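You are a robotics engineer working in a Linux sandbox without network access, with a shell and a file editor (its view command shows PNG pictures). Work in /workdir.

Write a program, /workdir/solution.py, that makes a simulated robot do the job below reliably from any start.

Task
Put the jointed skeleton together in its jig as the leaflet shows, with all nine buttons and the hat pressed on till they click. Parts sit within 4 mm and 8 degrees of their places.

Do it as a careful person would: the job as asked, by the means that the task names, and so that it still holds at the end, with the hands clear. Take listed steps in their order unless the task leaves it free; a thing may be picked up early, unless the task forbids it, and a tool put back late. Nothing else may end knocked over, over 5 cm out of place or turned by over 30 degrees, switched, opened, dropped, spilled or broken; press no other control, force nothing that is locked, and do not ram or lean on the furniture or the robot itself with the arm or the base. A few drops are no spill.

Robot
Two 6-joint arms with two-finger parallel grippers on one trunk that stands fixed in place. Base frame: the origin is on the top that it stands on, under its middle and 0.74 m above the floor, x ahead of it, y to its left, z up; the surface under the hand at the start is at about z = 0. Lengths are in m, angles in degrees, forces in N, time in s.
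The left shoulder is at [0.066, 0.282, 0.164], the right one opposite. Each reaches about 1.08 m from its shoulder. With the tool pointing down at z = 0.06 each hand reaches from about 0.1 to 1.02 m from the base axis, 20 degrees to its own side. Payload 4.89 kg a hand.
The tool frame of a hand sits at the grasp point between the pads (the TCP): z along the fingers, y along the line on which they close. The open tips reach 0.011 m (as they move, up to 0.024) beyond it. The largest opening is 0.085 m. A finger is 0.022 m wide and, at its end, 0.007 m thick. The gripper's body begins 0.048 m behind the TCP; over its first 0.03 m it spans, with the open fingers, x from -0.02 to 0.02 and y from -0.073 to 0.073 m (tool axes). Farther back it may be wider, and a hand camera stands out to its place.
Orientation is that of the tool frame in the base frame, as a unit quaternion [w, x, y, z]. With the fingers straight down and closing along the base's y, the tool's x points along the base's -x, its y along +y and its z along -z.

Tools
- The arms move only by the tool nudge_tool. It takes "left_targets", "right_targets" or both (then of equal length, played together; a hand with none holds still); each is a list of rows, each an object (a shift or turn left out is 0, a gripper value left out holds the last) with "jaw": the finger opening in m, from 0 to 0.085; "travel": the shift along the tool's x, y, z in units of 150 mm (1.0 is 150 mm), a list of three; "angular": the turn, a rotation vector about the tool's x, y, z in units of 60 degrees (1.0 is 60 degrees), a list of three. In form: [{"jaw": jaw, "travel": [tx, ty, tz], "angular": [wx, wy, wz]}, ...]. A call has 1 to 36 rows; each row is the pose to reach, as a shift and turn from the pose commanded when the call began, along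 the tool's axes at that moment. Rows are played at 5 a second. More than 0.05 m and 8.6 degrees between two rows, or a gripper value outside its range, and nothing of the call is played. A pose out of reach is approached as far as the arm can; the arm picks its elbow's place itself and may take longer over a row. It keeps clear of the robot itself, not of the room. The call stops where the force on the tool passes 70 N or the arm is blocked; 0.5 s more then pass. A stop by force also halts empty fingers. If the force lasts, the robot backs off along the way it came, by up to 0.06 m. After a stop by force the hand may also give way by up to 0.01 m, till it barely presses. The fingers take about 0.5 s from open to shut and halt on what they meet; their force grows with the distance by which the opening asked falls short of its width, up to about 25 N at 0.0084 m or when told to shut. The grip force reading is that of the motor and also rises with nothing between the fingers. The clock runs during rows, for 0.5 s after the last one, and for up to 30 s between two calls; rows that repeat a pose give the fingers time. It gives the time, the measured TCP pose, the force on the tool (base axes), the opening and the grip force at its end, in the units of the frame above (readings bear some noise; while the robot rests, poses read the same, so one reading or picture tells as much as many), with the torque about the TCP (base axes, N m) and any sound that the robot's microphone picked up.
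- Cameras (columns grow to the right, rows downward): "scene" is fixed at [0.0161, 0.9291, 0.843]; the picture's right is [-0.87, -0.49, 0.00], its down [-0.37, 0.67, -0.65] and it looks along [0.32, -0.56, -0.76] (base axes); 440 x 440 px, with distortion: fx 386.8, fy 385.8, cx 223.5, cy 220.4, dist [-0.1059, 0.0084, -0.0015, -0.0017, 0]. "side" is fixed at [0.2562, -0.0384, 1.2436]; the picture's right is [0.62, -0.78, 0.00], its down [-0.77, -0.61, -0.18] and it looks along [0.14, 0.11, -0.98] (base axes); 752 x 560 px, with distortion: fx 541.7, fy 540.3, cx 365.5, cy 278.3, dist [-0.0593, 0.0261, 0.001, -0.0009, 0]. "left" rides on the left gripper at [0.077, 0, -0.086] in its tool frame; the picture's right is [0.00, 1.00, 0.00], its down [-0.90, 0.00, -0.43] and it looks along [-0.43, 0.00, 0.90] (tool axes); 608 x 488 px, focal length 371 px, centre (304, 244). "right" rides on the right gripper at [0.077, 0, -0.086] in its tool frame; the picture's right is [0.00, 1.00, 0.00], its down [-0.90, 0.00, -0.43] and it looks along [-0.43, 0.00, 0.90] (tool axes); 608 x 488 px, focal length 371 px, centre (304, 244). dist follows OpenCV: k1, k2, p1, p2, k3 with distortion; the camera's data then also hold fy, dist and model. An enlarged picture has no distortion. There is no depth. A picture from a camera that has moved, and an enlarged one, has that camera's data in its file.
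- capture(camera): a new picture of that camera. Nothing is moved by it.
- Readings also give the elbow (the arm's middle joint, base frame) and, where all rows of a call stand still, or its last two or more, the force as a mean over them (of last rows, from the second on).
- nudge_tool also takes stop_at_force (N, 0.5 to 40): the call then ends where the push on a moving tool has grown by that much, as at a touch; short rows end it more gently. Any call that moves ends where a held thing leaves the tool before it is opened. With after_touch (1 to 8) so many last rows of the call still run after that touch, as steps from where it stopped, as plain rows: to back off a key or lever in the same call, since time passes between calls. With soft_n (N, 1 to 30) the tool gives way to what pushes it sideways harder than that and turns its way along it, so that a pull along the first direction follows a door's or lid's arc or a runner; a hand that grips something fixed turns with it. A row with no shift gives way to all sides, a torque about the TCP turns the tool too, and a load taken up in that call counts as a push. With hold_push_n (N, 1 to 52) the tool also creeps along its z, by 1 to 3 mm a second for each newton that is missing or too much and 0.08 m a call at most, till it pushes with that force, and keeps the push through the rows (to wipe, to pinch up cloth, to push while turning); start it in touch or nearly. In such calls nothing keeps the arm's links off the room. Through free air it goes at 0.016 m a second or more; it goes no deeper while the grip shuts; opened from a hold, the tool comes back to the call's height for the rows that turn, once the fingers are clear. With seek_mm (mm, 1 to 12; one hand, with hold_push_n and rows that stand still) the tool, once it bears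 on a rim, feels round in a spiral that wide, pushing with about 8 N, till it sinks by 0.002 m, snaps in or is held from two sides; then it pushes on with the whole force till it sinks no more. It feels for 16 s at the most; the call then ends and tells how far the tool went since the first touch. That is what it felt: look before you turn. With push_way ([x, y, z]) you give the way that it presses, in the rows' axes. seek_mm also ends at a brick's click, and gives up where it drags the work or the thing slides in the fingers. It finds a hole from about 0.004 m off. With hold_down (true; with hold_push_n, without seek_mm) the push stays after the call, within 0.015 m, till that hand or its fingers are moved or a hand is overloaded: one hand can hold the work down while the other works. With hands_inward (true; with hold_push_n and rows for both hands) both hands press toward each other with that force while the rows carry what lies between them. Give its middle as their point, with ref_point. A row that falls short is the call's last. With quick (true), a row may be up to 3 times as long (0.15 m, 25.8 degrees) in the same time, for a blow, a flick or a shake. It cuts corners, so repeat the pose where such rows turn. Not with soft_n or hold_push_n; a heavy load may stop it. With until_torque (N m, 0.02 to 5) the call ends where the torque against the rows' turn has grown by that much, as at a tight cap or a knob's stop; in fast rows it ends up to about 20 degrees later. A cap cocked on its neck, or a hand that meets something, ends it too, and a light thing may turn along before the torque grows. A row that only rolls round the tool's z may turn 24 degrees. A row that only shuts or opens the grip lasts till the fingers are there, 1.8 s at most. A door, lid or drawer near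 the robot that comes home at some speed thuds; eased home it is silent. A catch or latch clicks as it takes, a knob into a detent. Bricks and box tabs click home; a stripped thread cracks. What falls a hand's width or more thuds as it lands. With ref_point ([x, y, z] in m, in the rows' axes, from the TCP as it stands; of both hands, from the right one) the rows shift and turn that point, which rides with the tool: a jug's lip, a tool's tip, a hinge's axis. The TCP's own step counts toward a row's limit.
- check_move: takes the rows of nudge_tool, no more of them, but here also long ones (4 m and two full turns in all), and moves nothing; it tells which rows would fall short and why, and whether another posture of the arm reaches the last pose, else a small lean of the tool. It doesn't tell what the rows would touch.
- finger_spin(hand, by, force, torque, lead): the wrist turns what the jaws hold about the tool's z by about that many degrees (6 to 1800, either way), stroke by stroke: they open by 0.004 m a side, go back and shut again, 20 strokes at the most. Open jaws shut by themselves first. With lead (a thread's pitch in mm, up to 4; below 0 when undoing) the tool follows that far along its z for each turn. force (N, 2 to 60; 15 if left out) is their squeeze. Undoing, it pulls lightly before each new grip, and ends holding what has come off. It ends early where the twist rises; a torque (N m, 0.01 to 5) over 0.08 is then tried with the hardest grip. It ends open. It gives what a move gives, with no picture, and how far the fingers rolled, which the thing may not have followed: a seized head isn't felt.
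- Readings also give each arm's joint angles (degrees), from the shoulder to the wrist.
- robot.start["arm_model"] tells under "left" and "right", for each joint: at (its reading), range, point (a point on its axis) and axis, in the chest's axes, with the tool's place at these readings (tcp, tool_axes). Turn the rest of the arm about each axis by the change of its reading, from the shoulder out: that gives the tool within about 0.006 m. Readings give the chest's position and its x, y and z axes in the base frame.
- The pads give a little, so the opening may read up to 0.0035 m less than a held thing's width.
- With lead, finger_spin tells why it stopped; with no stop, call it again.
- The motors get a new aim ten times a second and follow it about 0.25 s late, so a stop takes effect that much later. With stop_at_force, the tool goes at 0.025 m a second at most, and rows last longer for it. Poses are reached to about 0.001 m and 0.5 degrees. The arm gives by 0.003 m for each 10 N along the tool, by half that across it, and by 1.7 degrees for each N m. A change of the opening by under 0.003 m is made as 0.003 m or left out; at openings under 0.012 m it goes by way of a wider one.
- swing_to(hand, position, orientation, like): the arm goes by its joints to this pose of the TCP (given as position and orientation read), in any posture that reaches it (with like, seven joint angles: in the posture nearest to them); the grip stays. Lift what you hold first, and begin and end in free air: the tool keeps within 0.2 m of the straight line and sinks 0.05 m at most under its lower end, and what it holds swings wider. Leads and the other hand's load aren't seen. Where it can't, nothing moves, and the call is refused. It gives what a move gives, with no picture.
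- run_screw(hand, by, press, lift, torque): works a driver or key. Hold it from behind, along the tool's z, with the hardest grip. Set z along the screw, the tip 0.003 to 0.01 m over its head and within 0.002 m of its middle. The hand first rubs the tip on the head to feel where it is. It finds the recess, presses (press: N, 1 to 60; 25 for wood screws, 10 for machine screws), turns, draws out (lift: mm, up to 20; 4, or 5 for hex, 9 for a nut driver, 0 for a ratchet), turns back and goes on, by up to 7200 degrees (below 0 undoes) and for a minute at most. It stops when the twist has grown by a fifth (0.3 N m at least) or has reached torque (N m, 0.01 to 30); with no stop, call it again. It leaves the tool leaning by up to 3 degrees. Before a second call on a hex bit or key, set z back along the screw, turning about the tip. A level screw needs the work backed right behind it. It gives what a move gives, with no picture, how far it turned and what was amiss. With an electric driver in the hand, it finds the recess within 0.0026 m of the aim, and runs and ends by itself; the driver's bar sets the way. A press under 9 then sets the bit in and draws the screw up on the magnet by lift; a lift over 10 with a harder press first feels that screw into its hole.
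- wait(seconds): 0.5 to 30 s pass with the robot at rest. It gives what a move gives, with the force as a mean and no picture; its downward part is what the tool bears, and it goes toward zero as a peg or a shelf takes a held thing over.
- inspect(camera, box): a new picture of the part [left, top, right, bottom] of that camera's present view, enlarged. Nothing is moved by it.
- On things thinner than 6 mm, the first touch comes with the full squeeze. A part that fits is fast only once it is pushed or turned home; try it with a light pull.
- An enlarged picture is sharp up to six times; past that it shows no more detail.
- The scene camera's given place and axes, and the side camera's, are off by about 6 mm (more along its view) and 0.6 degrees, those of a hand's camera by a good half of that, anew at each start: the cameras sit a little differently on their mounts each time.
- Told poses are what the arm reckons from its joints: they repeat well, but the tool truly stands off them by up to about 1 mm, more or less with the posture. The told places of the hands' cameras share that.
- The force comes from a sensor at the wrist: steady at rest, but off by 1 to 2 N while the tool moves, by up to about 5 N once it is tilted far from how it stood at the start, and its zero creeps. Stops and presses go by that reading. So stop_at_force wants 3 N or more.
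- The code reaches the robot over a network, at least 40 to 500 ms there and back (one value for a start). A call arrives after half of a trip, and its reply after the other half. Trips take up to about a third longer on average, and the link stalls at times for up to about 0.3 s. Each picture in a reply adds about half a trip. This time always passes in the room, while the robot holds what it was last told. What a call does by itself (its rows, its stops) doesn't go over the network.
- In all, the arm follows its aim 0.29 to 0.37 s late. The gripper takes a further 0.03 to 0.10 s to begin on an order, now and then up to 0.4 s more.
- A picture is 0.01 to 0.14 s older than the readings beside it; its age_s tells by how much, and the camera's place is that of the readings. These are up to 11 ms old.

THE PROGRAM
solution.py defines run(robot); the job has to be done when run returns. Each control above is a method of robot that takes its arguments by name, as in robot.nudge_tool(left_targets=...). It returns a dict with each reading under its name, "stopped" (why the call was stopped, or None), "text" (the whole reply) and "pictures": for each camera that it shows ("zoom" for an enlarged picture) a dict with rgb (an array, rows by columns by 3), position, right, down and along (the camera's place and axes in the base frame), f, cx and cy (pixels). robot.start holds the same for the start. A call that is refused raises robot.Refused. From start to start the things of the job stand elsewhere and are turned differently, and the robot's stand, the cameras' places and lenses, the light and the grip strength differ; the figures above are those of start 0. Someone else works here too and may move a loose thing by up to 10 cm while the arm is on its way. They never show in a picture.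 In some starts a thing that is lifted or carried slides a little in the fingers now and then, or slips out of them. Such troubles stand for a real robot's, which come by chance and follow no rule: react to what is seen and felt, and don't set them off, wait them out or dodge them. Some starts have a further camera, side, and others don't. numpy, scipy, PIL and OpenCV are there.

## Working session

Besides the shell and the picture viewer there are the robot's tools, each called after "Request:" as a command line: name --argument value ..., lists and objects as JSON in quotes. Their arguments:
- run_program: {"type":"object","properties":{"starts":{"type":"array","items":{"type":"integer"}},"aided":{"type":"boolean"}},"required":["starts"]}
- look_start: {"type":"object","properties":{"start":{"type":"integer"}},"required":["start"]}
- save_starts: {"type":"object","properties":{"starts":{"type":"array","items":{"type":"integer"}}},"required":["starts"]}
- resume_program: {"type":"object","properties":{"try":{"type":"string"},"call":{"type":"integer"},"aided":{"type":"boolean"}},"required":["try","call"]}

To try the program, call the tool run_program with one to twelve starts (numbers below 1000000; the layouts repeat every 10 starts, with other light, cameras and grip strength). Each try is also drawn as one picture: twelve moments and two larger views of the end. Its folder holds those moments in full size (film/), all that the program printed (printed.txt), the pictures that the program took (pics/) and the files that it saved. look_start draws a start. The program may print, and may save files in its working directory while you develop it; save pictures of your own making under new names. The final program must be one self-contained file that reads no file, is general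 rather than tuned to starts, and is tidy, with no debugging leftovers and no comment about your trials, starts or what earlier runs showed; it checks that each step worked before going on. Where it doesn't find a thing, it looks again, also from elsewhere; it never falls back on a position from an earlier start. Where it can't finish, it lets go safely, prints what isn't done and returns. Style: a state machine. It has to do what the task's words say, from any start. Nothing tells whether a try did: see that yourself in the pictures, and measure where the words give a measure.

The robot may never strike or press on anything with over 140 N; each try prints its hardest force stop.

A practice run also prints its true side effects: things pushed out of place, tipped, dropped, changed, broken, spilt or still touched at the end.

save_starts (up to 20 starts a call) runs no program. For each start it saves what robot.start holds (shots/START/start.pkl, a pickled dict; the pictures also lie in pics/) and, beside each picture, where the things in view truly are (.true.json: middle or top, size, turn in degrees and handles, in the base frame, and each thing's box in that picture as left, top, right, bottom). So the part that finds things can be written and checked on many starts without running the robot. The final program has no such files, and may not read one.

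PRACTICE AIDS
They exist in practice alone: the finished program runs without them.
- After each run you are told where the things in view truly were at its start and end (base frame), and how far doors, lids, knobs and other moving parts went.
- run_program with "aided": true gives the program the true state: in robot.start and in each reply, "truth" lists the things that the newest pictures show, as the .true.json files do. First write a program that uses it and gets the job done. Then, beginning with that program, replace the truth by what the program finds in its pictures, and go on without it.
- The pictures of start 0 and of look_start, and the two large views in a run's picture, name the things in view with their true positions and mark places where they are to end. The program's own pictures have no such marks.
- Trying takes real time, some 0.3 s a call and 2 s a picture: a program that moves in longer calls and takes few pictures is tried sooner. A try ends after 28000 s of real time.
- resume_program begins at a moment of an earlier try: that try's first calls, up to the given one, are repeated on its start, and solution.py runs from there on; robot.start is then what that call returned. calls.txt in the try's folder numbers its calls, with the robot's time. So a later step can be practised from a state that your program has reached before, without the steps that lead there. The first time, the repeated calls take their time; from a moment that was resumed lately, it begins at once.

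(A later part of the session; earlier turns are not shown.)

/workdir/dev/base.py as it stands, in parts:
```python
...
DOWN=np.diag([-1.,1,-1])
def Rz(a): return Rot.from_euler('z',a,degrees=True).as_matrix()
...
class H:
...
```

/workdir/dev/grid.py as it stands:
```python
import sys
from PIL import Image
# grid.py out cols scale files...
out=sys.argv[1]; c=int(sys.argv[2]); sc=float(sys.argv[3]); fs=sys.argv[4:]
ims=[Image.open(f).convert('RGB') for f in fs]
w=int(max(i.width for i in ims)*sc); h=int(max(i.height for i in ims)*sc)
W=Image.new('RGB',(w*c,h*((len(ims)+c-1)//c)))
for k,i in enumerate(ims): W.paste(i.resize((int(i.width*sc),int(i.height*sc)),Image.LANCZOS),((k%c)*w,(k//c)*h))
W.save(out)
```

View /tmp/a.png

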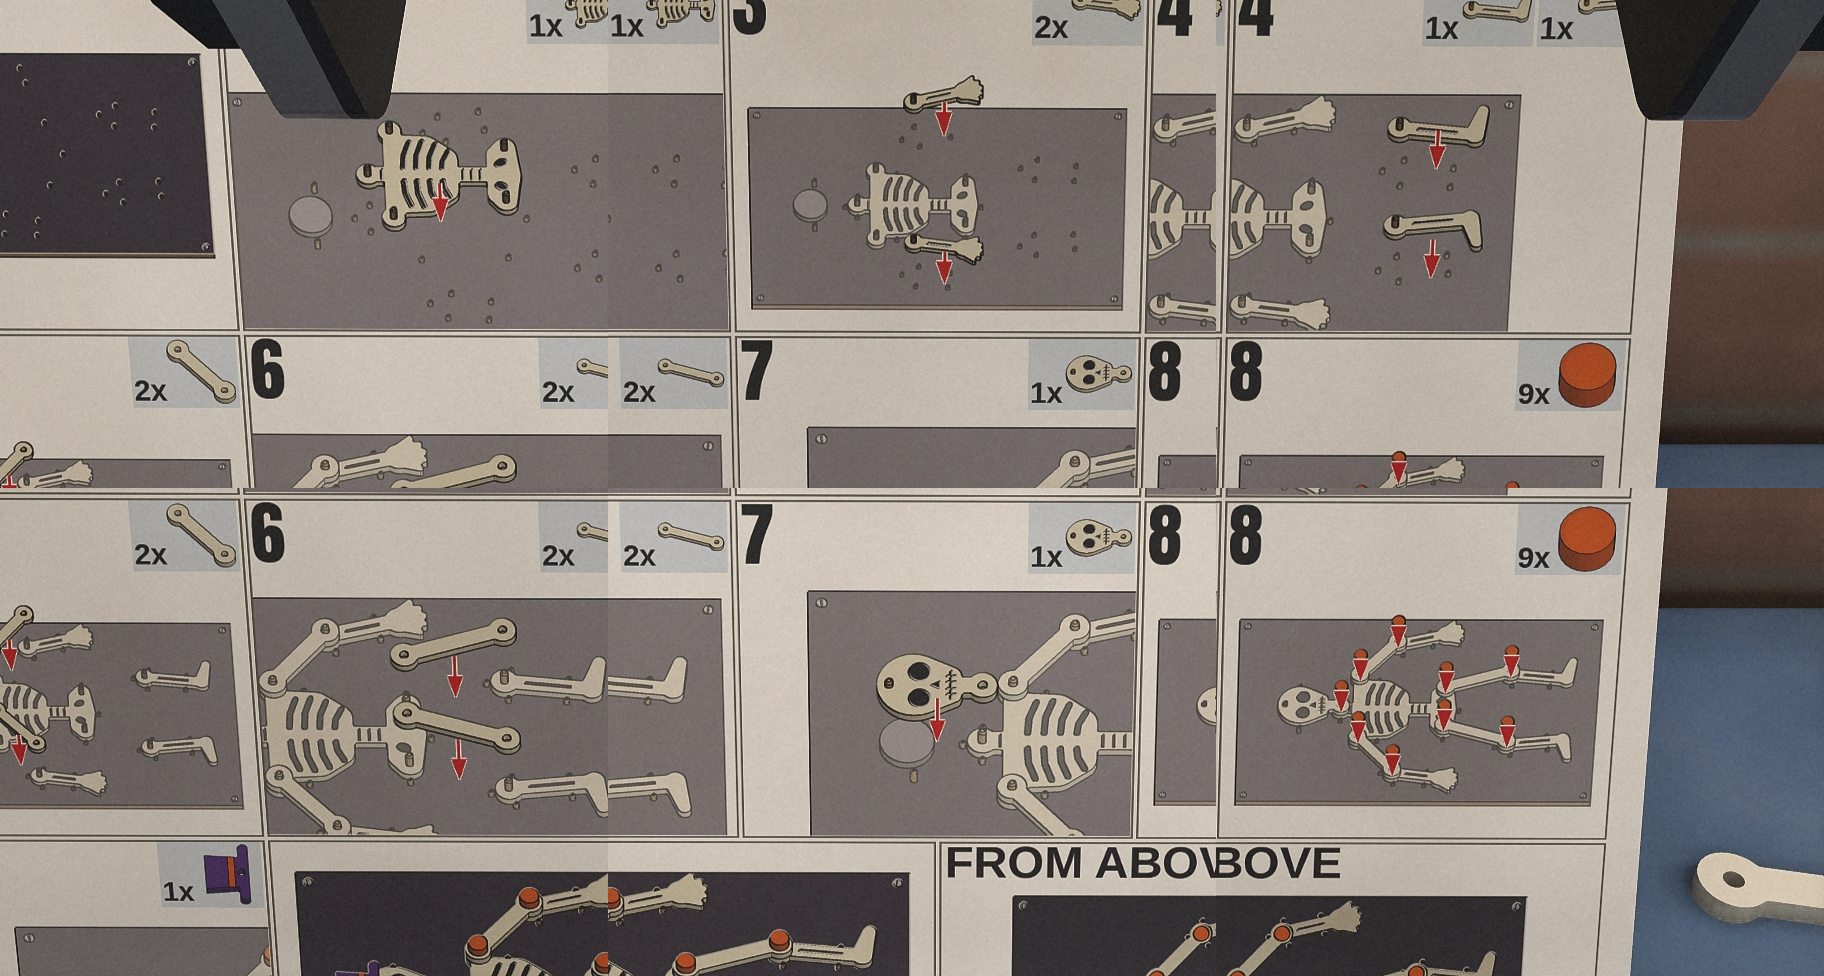

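View /tmp/b.png

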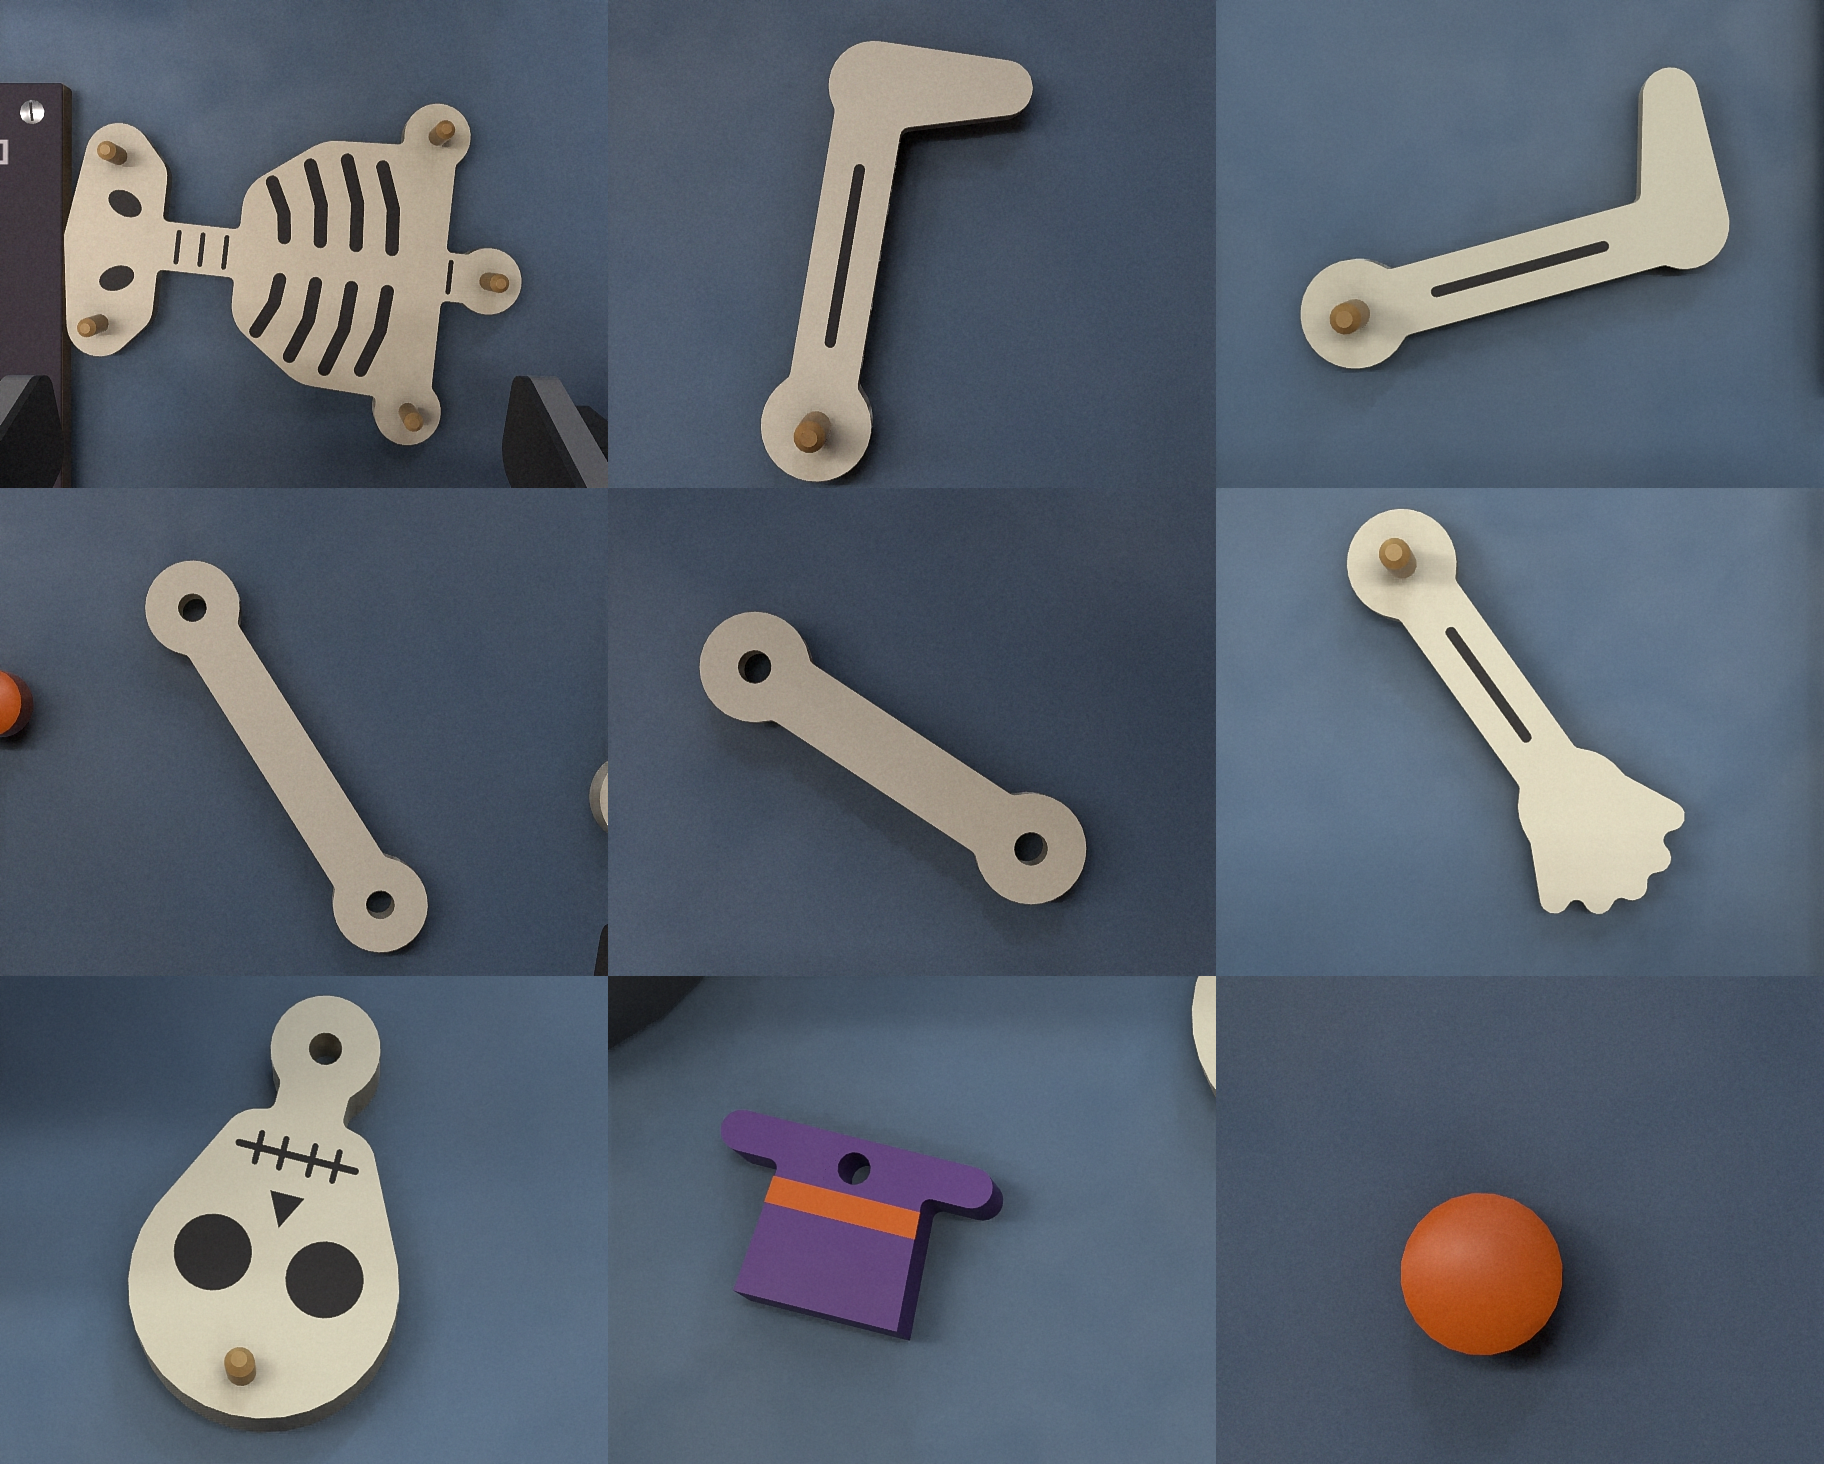

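View /tmp/c.png

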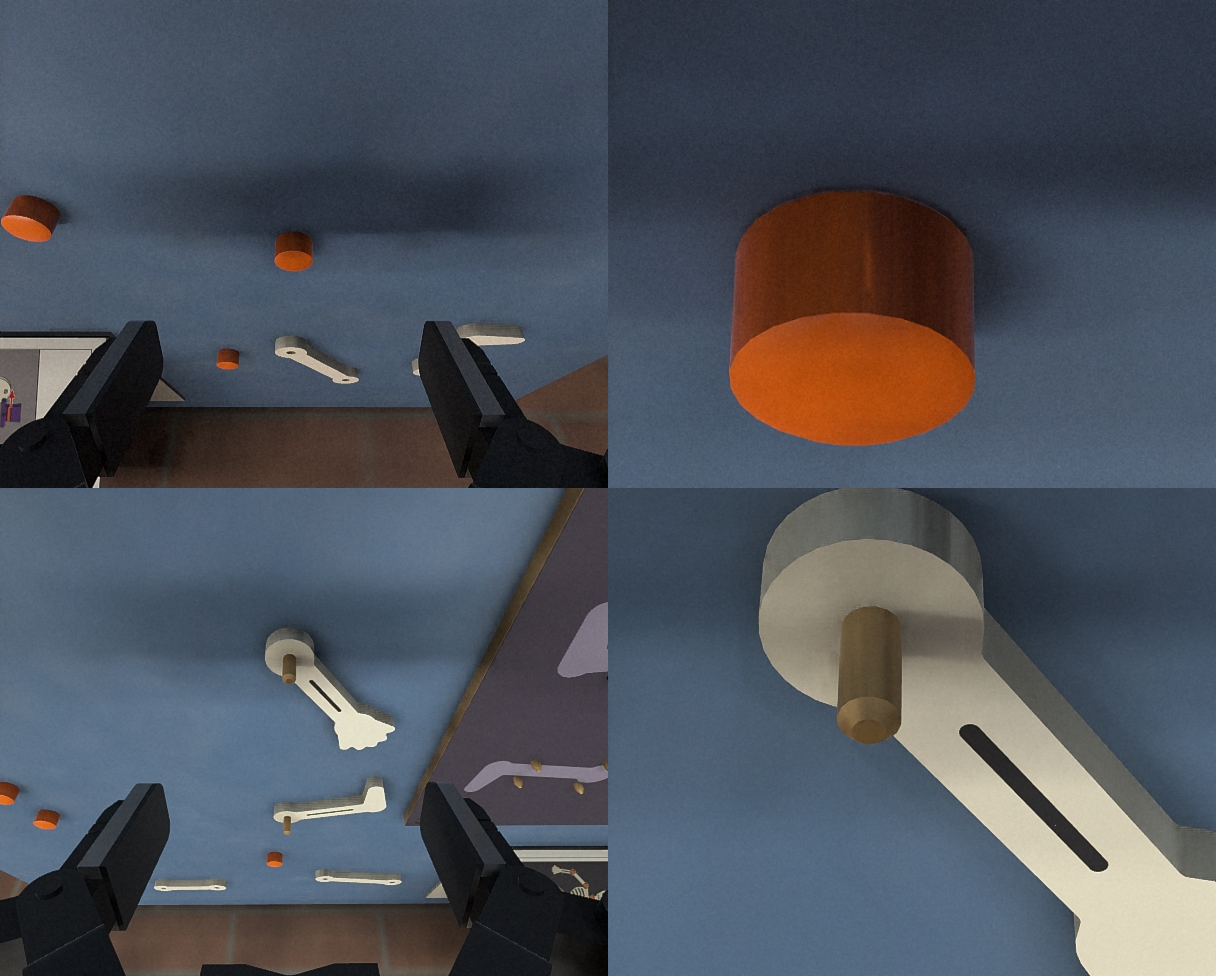

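```bash
cd /workdir; cat > dev/ortho.py <<'EOF'
import numpy as np, cv2, pickle
def project(pic,P):
    d=P-pic['position']; z=d@pic['along']
    return np.stack([pic['cx']+pic['f']*(d@pic['right'])/z,pic['cy']+pic['f']*(d@pic['down'])/z],-1)
def ortho(pic,x0,x1,y0,y1,z,res):
    # rows: x from x1 down to x0 ; columns: y from y1 to y0 (view from above, robot at the bottom)
    X,Y=np.meshgrid(np.arange(x1,x0,-res),np.arange(y1,y0,-res),indexing='ij')
    uv=project(pic,np.stack([X,Y,np.full_like(X,z)],-1)).astype(np.float32)
    return cv2.remap(pic['rgb'],uv[...,0]-0.5,uv[...,1]-0.5,cv2.INTER_LINEAR)
EOF
cd runs/003_start0; python3 -c "
import sys; sys.path.insert(0,'/workdir/dev')
from ortho import *
S=pickle.load(open('saved.pkl','rb'))
out=None
for k in S:
    if k.startswith('jig_'):
        o=ortho(S[k],0.18,0.48,-0.14,0.30,0.008,0.00025)
        m=cv2.erode((o.sum(2)>0).astype(np.uint8),np.ones((5,5)))>0
        if out is None: out=o
        else: out[m]=o[m]
cv2.imwrite('/tmp/a.png',out[:,:,::-1])
"
```

```text
(no output)
```

View /tmp/a.png

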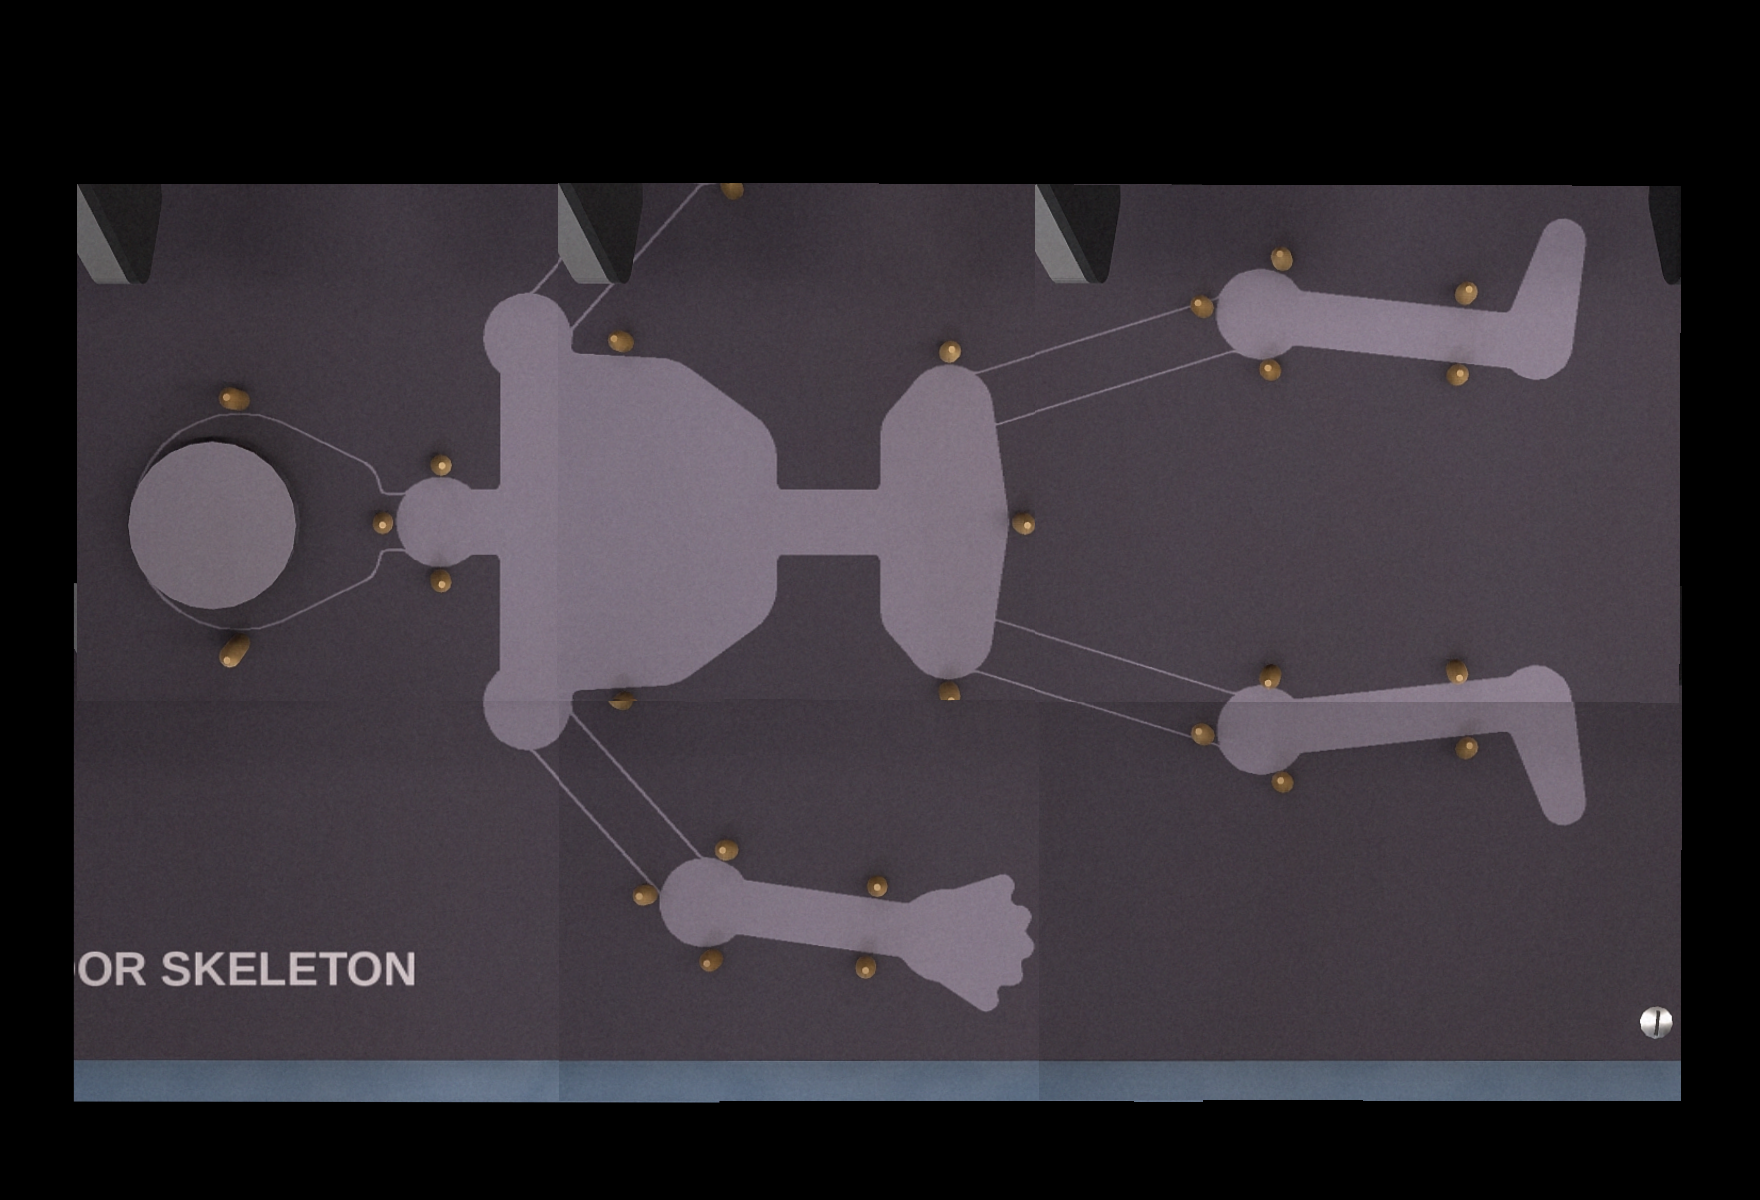

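```bash
cd /workdir && cat >> dev/base.py <<'EOF'
def check(h,pts):
    rows=[dict(travel=list(h.R.T@(np.array(p)-h.p)/0.15),angular=list(Rot.from_matrix(h.R.T@R).as_rotvec(degrees=True)/60)) for p,R in pts]
    try: return h.r.check_move(**{h.side+'_targets':rows})
    except h.r.Refused as e: return dict(text='REFUSED '+str(e))
EOF
cat dev/base.py > solution.py; cat >> solution.py <<'EOF'
def run(robot):
    L=H(robot,'left'); R=H(robot,'right')
    o=check(L,[([0.4,0.6,0.2],DOWN),([0.138,0.618,0.025],Rz(-60)@DOWN)]); print(o)
    for yaw in (120,30,-60,-150):
        print('fore',yaw,check(L,[([0.3,0.75,0.2],Rz(yaw)@DOWN),([0.138,0.618,0.12],Rz(yaw)@DOWN),([0.138,0.618,0.025],Rz(yaw)@DOWN)])['text'])
    for yaw in (84,-96):
        print('rib',yaw,check(L,[([0.45,0.4,0.2],Rz(yaw)@DOWN),([0.267,0.37,0.12],Rz(yaw)@DOWN),([0.267,0.37,0.025],Rz(yaw)@DOWN)])['text'])
    for z in (0.025,0.12):
      for yaw in (0,90,-90,170):
        pts=[([0.06+a,0.42-0.134,z],Rz(yaw)@DOWN) for a in np.arange(0.34,0.09,-0.01)]
        print('radial',z,yaw,check(L,pts)['text'])
    print('hat R',check(R,[([0.16,-0.32,0.025],DOWN)])['text'])
    print('hat L',check(L,[([0.3,0,0.1],DOWN),([0.16,-0.32,0.025],DOWN)])['text'])
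    print('post L',check(L,[([x,0,0.03],DOWN) for x in np.arange(0.3,-0.05,-0.01)])['text'])
    print('far L',check(L,[([0.4,y,0.025],DOWN) for y in np.arange(-0.3,-0.6,-0.01)])['text'])
EOF
```

```text
(no output)
```

Request:
run_program --starts '[0]'

```text
start 0: the program ran to its end; ended at 6 s after 19 calls; force stops 0; side effects: none; picture: runs/004_start0/film.png
truly, at the start (base frame, m): rib cage middle [0.269, 0.396, 0.011], turned -6.0 degrees; forearm bone middle [0.138, 0.618, 0.011], turned 120.0 degrees; shin bone middle [0.584, 0.629, 0.011], turned -100.0 degrees; forearm bone middle [0.328, -0.19, 0.011], turned 125.0 degrees; shin bone middle [0.445, -0.187, 0.011], turned -165.0 degrees; skull middle [0.105, -0.23, 0.007], turned -104.0 degrees; upper arm bone middle [0.34, 0.672, 0.004], turned 147.0 degrees; thigh bone middle [0.605, 0.53, 0.004], turned 122.0 degrees; upper arm bone middle [0.666, -0.343, 0.004], turned 1.0 degrees; thigh bone middle [0.639, -0.139, 0.004], turned -11.0 degrees; orange button middle [0.39, 0.371, 0.006], turned 164.0 degrees; orange button middle [0.427, 0.415, 0.006], turned 71.0 degrees; orange button middle [0.592, 0.46, 0.006], turned 11.0 degrees; orange button middle [0.449, 0.513, 0.006], turned -9.0 degrees; orange button middle [0.472, -0.414, 0.006], turned -11.0 degrees; orange button middle [0.272, -0.347, 0.006], turned -72.0 degrees
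truly, at the end (base frame, m): rib cage middle [0.269, 0.396, 0.011], turned -6.0 degrees; forearm bone middle [0.138, 0.618, 0.011], turned 120.0 degrees; shin bone middle [0.584, 0.629, 0.011], turned -100.0 degrees; forearm bone middle [0.328, -0.19, 0.011], turned 125.0 degrees; shin bone middle [0.445, -0.187, 0.011], turned -165.0 degrees; skull middle [0.105, -0.23, 0.007], turned -104.0 degrees; upper arm bone middle [0.34, 0.672, 0.004], turned 147.0 degrees; thigh bone middle [0.605, 0.53, 0.004], turned 122.0 degrees; upper arm bone middle [0.666, -0.343, 0.004], turned 1.0 degrees; thigh bone middle [0.639, -0.139, 0.004], turned -11.0 degrees; orange button middle [0.39, 0.371, 0.006], turned 164.0 degrees; orange button middle [0.427, 0.415, 0.006], turned 71.0 degrees; orange button middle [0.592, 0.46, 0.006], turned 11.0 degrees; orange button middle [0.449, 0.513, 0.006], turned -9.0 degrees; orange button middle [0.472, -0.414, 0.006], turned -11.0 degrees; orange button middle [0.272, -0.347, 0.006], turned -72.0 degrees
uld fall short: row 14, 15, 16, 17, 18, 19, 20, 21, 22, 23, 24, 25 (row 14: the arm would meet the robot's body; short by 0.004 m and 0.0 degrees; no clear posture reaches the last pose from here; it does with the tool turned by [11.0, -11.0, 0.0] degrees about the base axes)
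radial 0.025 170 left hand would fall short: row 14, 15, 16, 17, 18, 19, 20, 21, 22, 23, 24, 25 (row 14: the arm would meet the robot's body; short by 0.004 m and 0.0 degrees; no clear posture reaches the last pose from here; it does with the tool turned by [15.0, -3.0, 0.0] degrees about the base axes)
radial 0.12 0 left hand would fall short: row 19, 20, 21, 22, 23, 24, 25 (row 19: the arm would meet the robot's body; short by 0.005 m and 0.0 degrees; no clear posture reaches the last pose from here; it does with the tool turned by [11.0, 11.0, 0.0] degrees about the base axes)
radial 0.12 90 left hand would fall short: row 19, 20, 21, 22, 23, 24, 25 (row 19: the arm would meet the robot's body; short by 0.005 m and 0.0 degrees; no clear posture reaches the last pose from here; it does with the tool turned by [21.0, 21.0, 0.0] degrees about the base axes)
radial 0.12 -90 left hand would fall short: row 19, 20, 21, 22, 23, 24, 25 (row 19: the arm would meet the robot's body; short by 0.005 m and 0.0 degrees; no clear posture reaches the last pose from here; it does with the tool turned by [21.0, 21.0, 0.0] degrees about the base axes)
radial 0.12 170 left hand would fall short: row 22, 23, 24, 25 (row 22: the arm would meet the robot's body; short by 0.005 m and 0.0 degrees; no clear posture reaches the last pose from here; it does with the tool turned by [15.0, -3.0, 0.0] degrees about the base axes)
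hat R right hand would fall short: row 1 (row 1: the arm would meet the robot's body; short by 0.112 m and 0.0 degrees; no clear posture reaches the last pose from here)
hat L left hand would fall short: row 2 (row 2: the arm would meet the other arm; short by 0.126 m and 0.0 degrees; no clear posture reaches the last pose from here)
post L left hand would fall short: row 21, 22, 23, 24, 25, 26, 27, 28, 29, 30, 31, 32, 33, 34, 35 (row 21: the arm would meet the robot's body; short by 0.009 m and 0.0 degrees; no clear posture reaches the last pose from here)
far L left hand would fall short: row 16, 17, 18, 19, 20, 21, 22, 23, 24, 25, 26, 27, 28, 29, 30 (row 16: joint 3 at its end (1 is at the shoulder); short by 0.012 m and 0.0 degrees; no clear posture reaches the last pose from here)
```

```bash
cd /workdir; cat runs/004_start0/printed.txt | cut -c1-900
```

```text
{'stopped': None, 'text': "left hand would fall short: row 2 (row 2: the arm would meet the robot's body; short by 0.048 m and 9.0 degrees; no clear posture reaches the last pose from here; it does with the tool turned by [-7.0, 13.0, 0.0] degrees about the base axes)", 'left hand would fall short': "row 2 (row 2: the arm would meet the robot's body; short by 0.048 m and 9.0 degrees; no clear posture reaches the last pose from here; it does with the tool turned by [-7.0, 13.0, 0.0] degrees about the base axes)", 'pictures': {}}
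fore 120 left hand would fall short: row 3 (row 3: the arm would meet the robot's body; short by 0.094 m and 0.0 degrees; no clear posture reaches the last pose from here; it does with the tool turned by [-13.0, -7.0, 0.0] degrees about the base axes)
fore 30 left hand would fall short: row 3 (row 3: the arm would meet the robot's body; short by 0.039 m and 0.0 degrees; no clear posture reaches the last pose from here; it does with the tool turned by [-13.0, -7.0, 0.0] degrees about the base axes)
fore -60 left hand would fall short: row 3 (row 3: the arm would meet the robot's body; short by 0.039 m and 0.0 degrees; no clear posture reaches the last pose from here; it does with the tool turned by [-7.0, 13.0, 0.0] degrees about the base axes)
fore -150 left hand would fall short: row 1, 2, 3 (row 1: joint 6 at its end (1 is at the shoulder); short by 0.12 m and 32.0 degrees; no clear posture reaches the last pose from here; it does with the tool turned by [13.0, 7.0, 0.0] degrees about the base axes)
rib 84 left hand would fall short: row 3 (row 3: the arm would meet the robot's body; short by 0.039 m and 0.0 degrees; no clear posture reaches the last pose from here; it does with the tool turned by [-9.0, 12.0, 0.0] degrees about the base axes)
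rib -96 left hand would fall short: row 3 (row 3: the arm would meet the robot's body; short by 0.039 m and 0.0 degrees; no clear posture reaches the last pose from here; it does with the tool turned by [2.0, 15.0, 0.0] degrees about the base axes)
radial 0.025 0 left hand would fall short: row 14, 15, 16, 17, 18, 19, 20, 21, 22, 23, 24, 25 (row 14: the arm would meet the robot's body; short by 0.004 m and 0.0 degrees; no clear posture reaches the last pose from here; it does with the tool turned by [21.0, 21.0, 0.0] degrees about the base axes)
radial 0.025 90 left hand would fall short: row 14, 15, 16, 17, 18, 19, 20, 21, 22, 23, 24, 25 (row 14: the arm would meet the robot's body; short by 0.004 m and 0.0 degrees; no clear posture reaches the last pose from here; it does with the tool turned by [11.0, -11.0, 0.0] degrees about the base axes)
radial 0.025 -90 left hand would fall short: row 14, 15, 16, 17, 18, 19, 20, 21, 22, 23, 24, 25 (row 14: the arm would meet the robot's body; short by 0.004 m and 0.0 degrees; no clear posture reaches the last pose from here; it does with the tool turned by [11.0, -11.0, 0.0] degrees about the base axes)
radial 0.025 170 left hand would fall short: row 14, 15, 16, 17, 18, 19, 20, 21, 22, 23, 24, 25 (row 14: the arm would meet the robot's body; short by 0.004 m and 0.0 degrees; no clear posture reaches the last pose from here; it does with the tool turned by [15.0, -3.0, 0.0] degrees about the base axes)
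radial 0.12 0 left hand would fall short: row 19, 20, 21, 22, 23, 24, 25 (row 19: the arm would meet the robot's body; short by 0.005 m and 0.0 degrees; no clear posture reaches the last pose from here; it does with the tool turned by [11.0, 11.0, 0.0] degrees about the base axes)
radial 0.12 90 left hand would fall short: row 19, 20, 21, 22, 23, 24, 25 (row 19: the arm would meet the robot's body; short by 0.005 m and 0.0 degrees; no clear posture reaches the last pose from here; it does with the tool turned by [21.0, 21.0, 0.0] degrees about the base axes)
radial 0.12 -90 left hand would fall short: row 19, 20, 21, 22, 23, 24, 25 (row 19: the arm would meet the robot's body; short by 0.005 m and 0.0 degrees; no clear posture reaches the last pose from here; it does with the tool turned by [21.0, 21.0, 0.0] degrees about the base axes)
radial 0.12 170 left hand would fall short: row 22, 23, 24, 25 (row 22: the arm would meet the robot's body; short by 0.005 m and 0.0 degrees; no clear posture reaches the last pose from here; it does with the tool turned by [15.0, -3.0, 0.0] degrees about the base axes)
hat R right hand would fall short: row 1 (row 1: the arm would meet the robot's body; short by 0.112 m and 0.0 degrees; no clear posture reaches the last pose from here)
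hat L left hand would fall short: row 2 (row 2: the arm would meet the other arm; short by 0.126 m and 0.0 degrees; no clear posture reaches the last pose from here)
post L left hand would fall short: row 21, 22, 23, 24, 25, 26, 27, 28, 29, 30, 31, 32, 33, 34, 35 (row 21: the arm would meet the robot's body; short by 0.009 m and 0.0 degrees; no clear posture reaches the last pose from here)
far L left hand would fall short: row 16, 17, 18, 19, 20, 21, 22, 23, 24, 25, 26, 27, 28, 29, 30 (row 16: joint 3 at its end (1 is at the shoulder); short by 0.012 m and 0.0 degrees; no clear posture reaches the last pose from here)
```

View /workdir/runs/003_start0/film.png

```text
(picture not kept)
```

Request:
save_starts --starts '[10,11,12,13,14,15,16,17,18,19,20,21,22,23,24,25,26,27,28,29]'

```text
shots/10: start.pkl, pics/000_scene.true.json, pics/000_right.true.json, pics/000_left.true.json, pics/000_side.true.json
shots/11: start.pkl, pics/000_scene.true.json, pics/000_right.true.json, pics/000_left.true.json, pics/000_side.true.json
shots/12: start.pkl, pics/000_scene.true.json, pics/000_right.true.json, pics/000_left.true.json, pics/000_side.true.json
shots/13: start.pkl, pics/000_scene.true.json, pics/000_right.true.json, pics/000_left.true.json, pics/000_side.true.json
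shots/14: start.pkl, pics/000_scene.true.json, pics/000_right.true.json, pics/000_left.true.json, pics/000_side.true.json
shots/15: start.pkl, pics/000_scene.true.json, pics/000_right.true.json, pics/000_left.true.json, pics/000_side.true.json
shots/16: start.pkl, pics/000_scene.true.json, pics/000_right.true.json, pics/000_left.true.json, pics/000_side.true.json
shots/17: start.pkl, pics/000_scene.true.json, pics/000_right.true.json, pics/000_left.true.json, pics/000_side.true.json
shots/18: start.pkl, pics/000_scene.true.json, pics/000_right.true.json, pics/000_left.true.json, pics/000_side.true.json
shots/19: start.pkl, pics/000_scene.true.json, pics/000_right.true.json, pics/000_left.true.json, pics/000_side.true.json
shots/20: start.pkl, pics/000_scene.true.json, pics/000_right.true.json, pics/000_left.true.json, pics/000_side.true.json
shots/21: start.pkl, pics/000_scene.true.json, pics/000_right.true.json, pics/000_left.true.json, pics/000_side.true.json
shots/22: start.pkl, pics/000_scene.true.json, pics/000_right.true.json, pics/000_left.true.json, pics/000_side.true.json
shots/23: start.pkl, pics/000_scene.true.json, pics/000_right.true.json, pics/000_left.true.json, pics/000_side.true.json
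shots/24: start.pkl, pics/000_scene.true.json, pics/000_right.true.json, pics/000_left.true.json, pics/000_side.true.json
shots/25: start.pkl, pics/000_scene.true.json, pics/000_right.true.json, pics/000_left.true.json, pics/000_side.true.json
shots/26: start.pkl, pics/000_scene.true.json, pics/000_right.true.json, pics/000_left.true.json, pics/000_side.true.json
shots/27: start.pkl, pics/000_scene.true.json, pics/000_right.true.json, pics/000_left.true.json, pics/000_side.true.json
shots/28: start.pkl, pics/000_scene.true.json, pics/000_right.true.json, pics/000_left.true.json, pics/000_side.true.json
shots/29: start.pkl, pics/000_scene.true.json, pics/000_right.true.json, pics/000_left.true.json, pics/000_side.true.json
```

Request:
save_starts --starts '[30,31,32,33,34,35,36,37,38,39,40,41,42,43,44,45,46,47,48,49]'

```text
shots/30: start.pkl, pics/000_scene.true.json, pics/000_right.true.json, pics/000_left.true.json, pics/000_side.true.json
shots/31: start.pkl, pics/000_scene.true.json, pics/000_right.true.json, pics/000_left.true.json, pics/000_side.true.json
shots/32: start.pkl, pics/000_scene.true.json, pics/000_right.true.json, pics/000_left.true.json, pics/000_side.true.json
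shots/33: start.pkl, pics/000_scene.true.json, pics/000_right.true.json, pics/000_left.true.json, pics/000_side.true.json
shots/34: start.pkl, pics/000_scene.true.json, pics/000_right.true.json, pics/000_left.true.json, pics/000_side.true.json
shots/35: start.pkl, pics/000_scene.true.json, pics/000_right.true.json, pics/000_left.true.json, pics/000_side.true.json
shots/36: start.pkl, pics/000_scene.true.json, pics/000_right.true.json, pics/000_left.true.json, pics/000_side.true.json
shots/37: start.pkl, pics/000_scene.true.json, pics/000_right.true.json, pics/000_left.true.json, pics/000_side.true.json
shots/38: start.pkl, pics/000_scene.true.json, pics/000_right.true.json, pics/000_left.true.json, pics/000_side.true.json
shots/39: start.pkl, pics/000_scene.true.json, pics/000_right.true.json, pics/000_left.true.json, pics/000_side.true.json
shots/40: start.pkl, pics/000_scene.true.json, pics/000_right.true.json, pics/000_left.true.json, pics/000_side.true.json
shots/41: start.pkl, pics/000_scene.true.json, pics/000_right.true.json, pics/000_left.true.json, pics/000_side.true.json
shots/42: start.pkl, pics/000_scene.true.json, pics/000_right.true.json, pics/000_left.true.json, pics/000_side.true.json
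shots/43: start.pkl, pics/000_scene.true.json, pics/000_right.true.json, pics/000_left.true.json, pics/000_side.true.json
shots/44: start.pkl, pics/000_scene.true.json, pics/000_right.true.json, pics/000_left.true.json, pics/000_side.true.json
shots/45: start.pkl, pics/000_scene.true.json, pics/000_right.true.json, pics/000_left.true.json, pics/000_side.true.json
shots/46: start.pkl, pics/000_scene.true.json, pics/000_right.true.json, pics/000_left.true.json, pics/000_side.true.json
shots/47: start.pkl, pics/000_scene.true.json, pics/000_right.true.json, pics/000_left.true.json, pics/000_side.true.json
shots/48: start.pkl, pics/000_scene.true.json, pics/000_right.true.json, pics/000_left.true.json, pics/000_side.true.json
shots/49: start.pkl, pics/000_scene.true.json, pics/000_right.true.json, pics/000_left.true.json, pics/000_side.true.json
```

```bash
cd /workdir; python3 dev/grid.py /tmp/a.png 10 0.31 $(for i in $(seq 0 49); do echo shots/$i/pics/000_right.png; done); python3 dev/grid.py /tmp/b.png 10 0.43 $(for i in $(seq 0 49); do echo shots/$i/pics/000_scene.png; done); ls shots/*/pics/000_side.png | wc -l
```

```text
50
```

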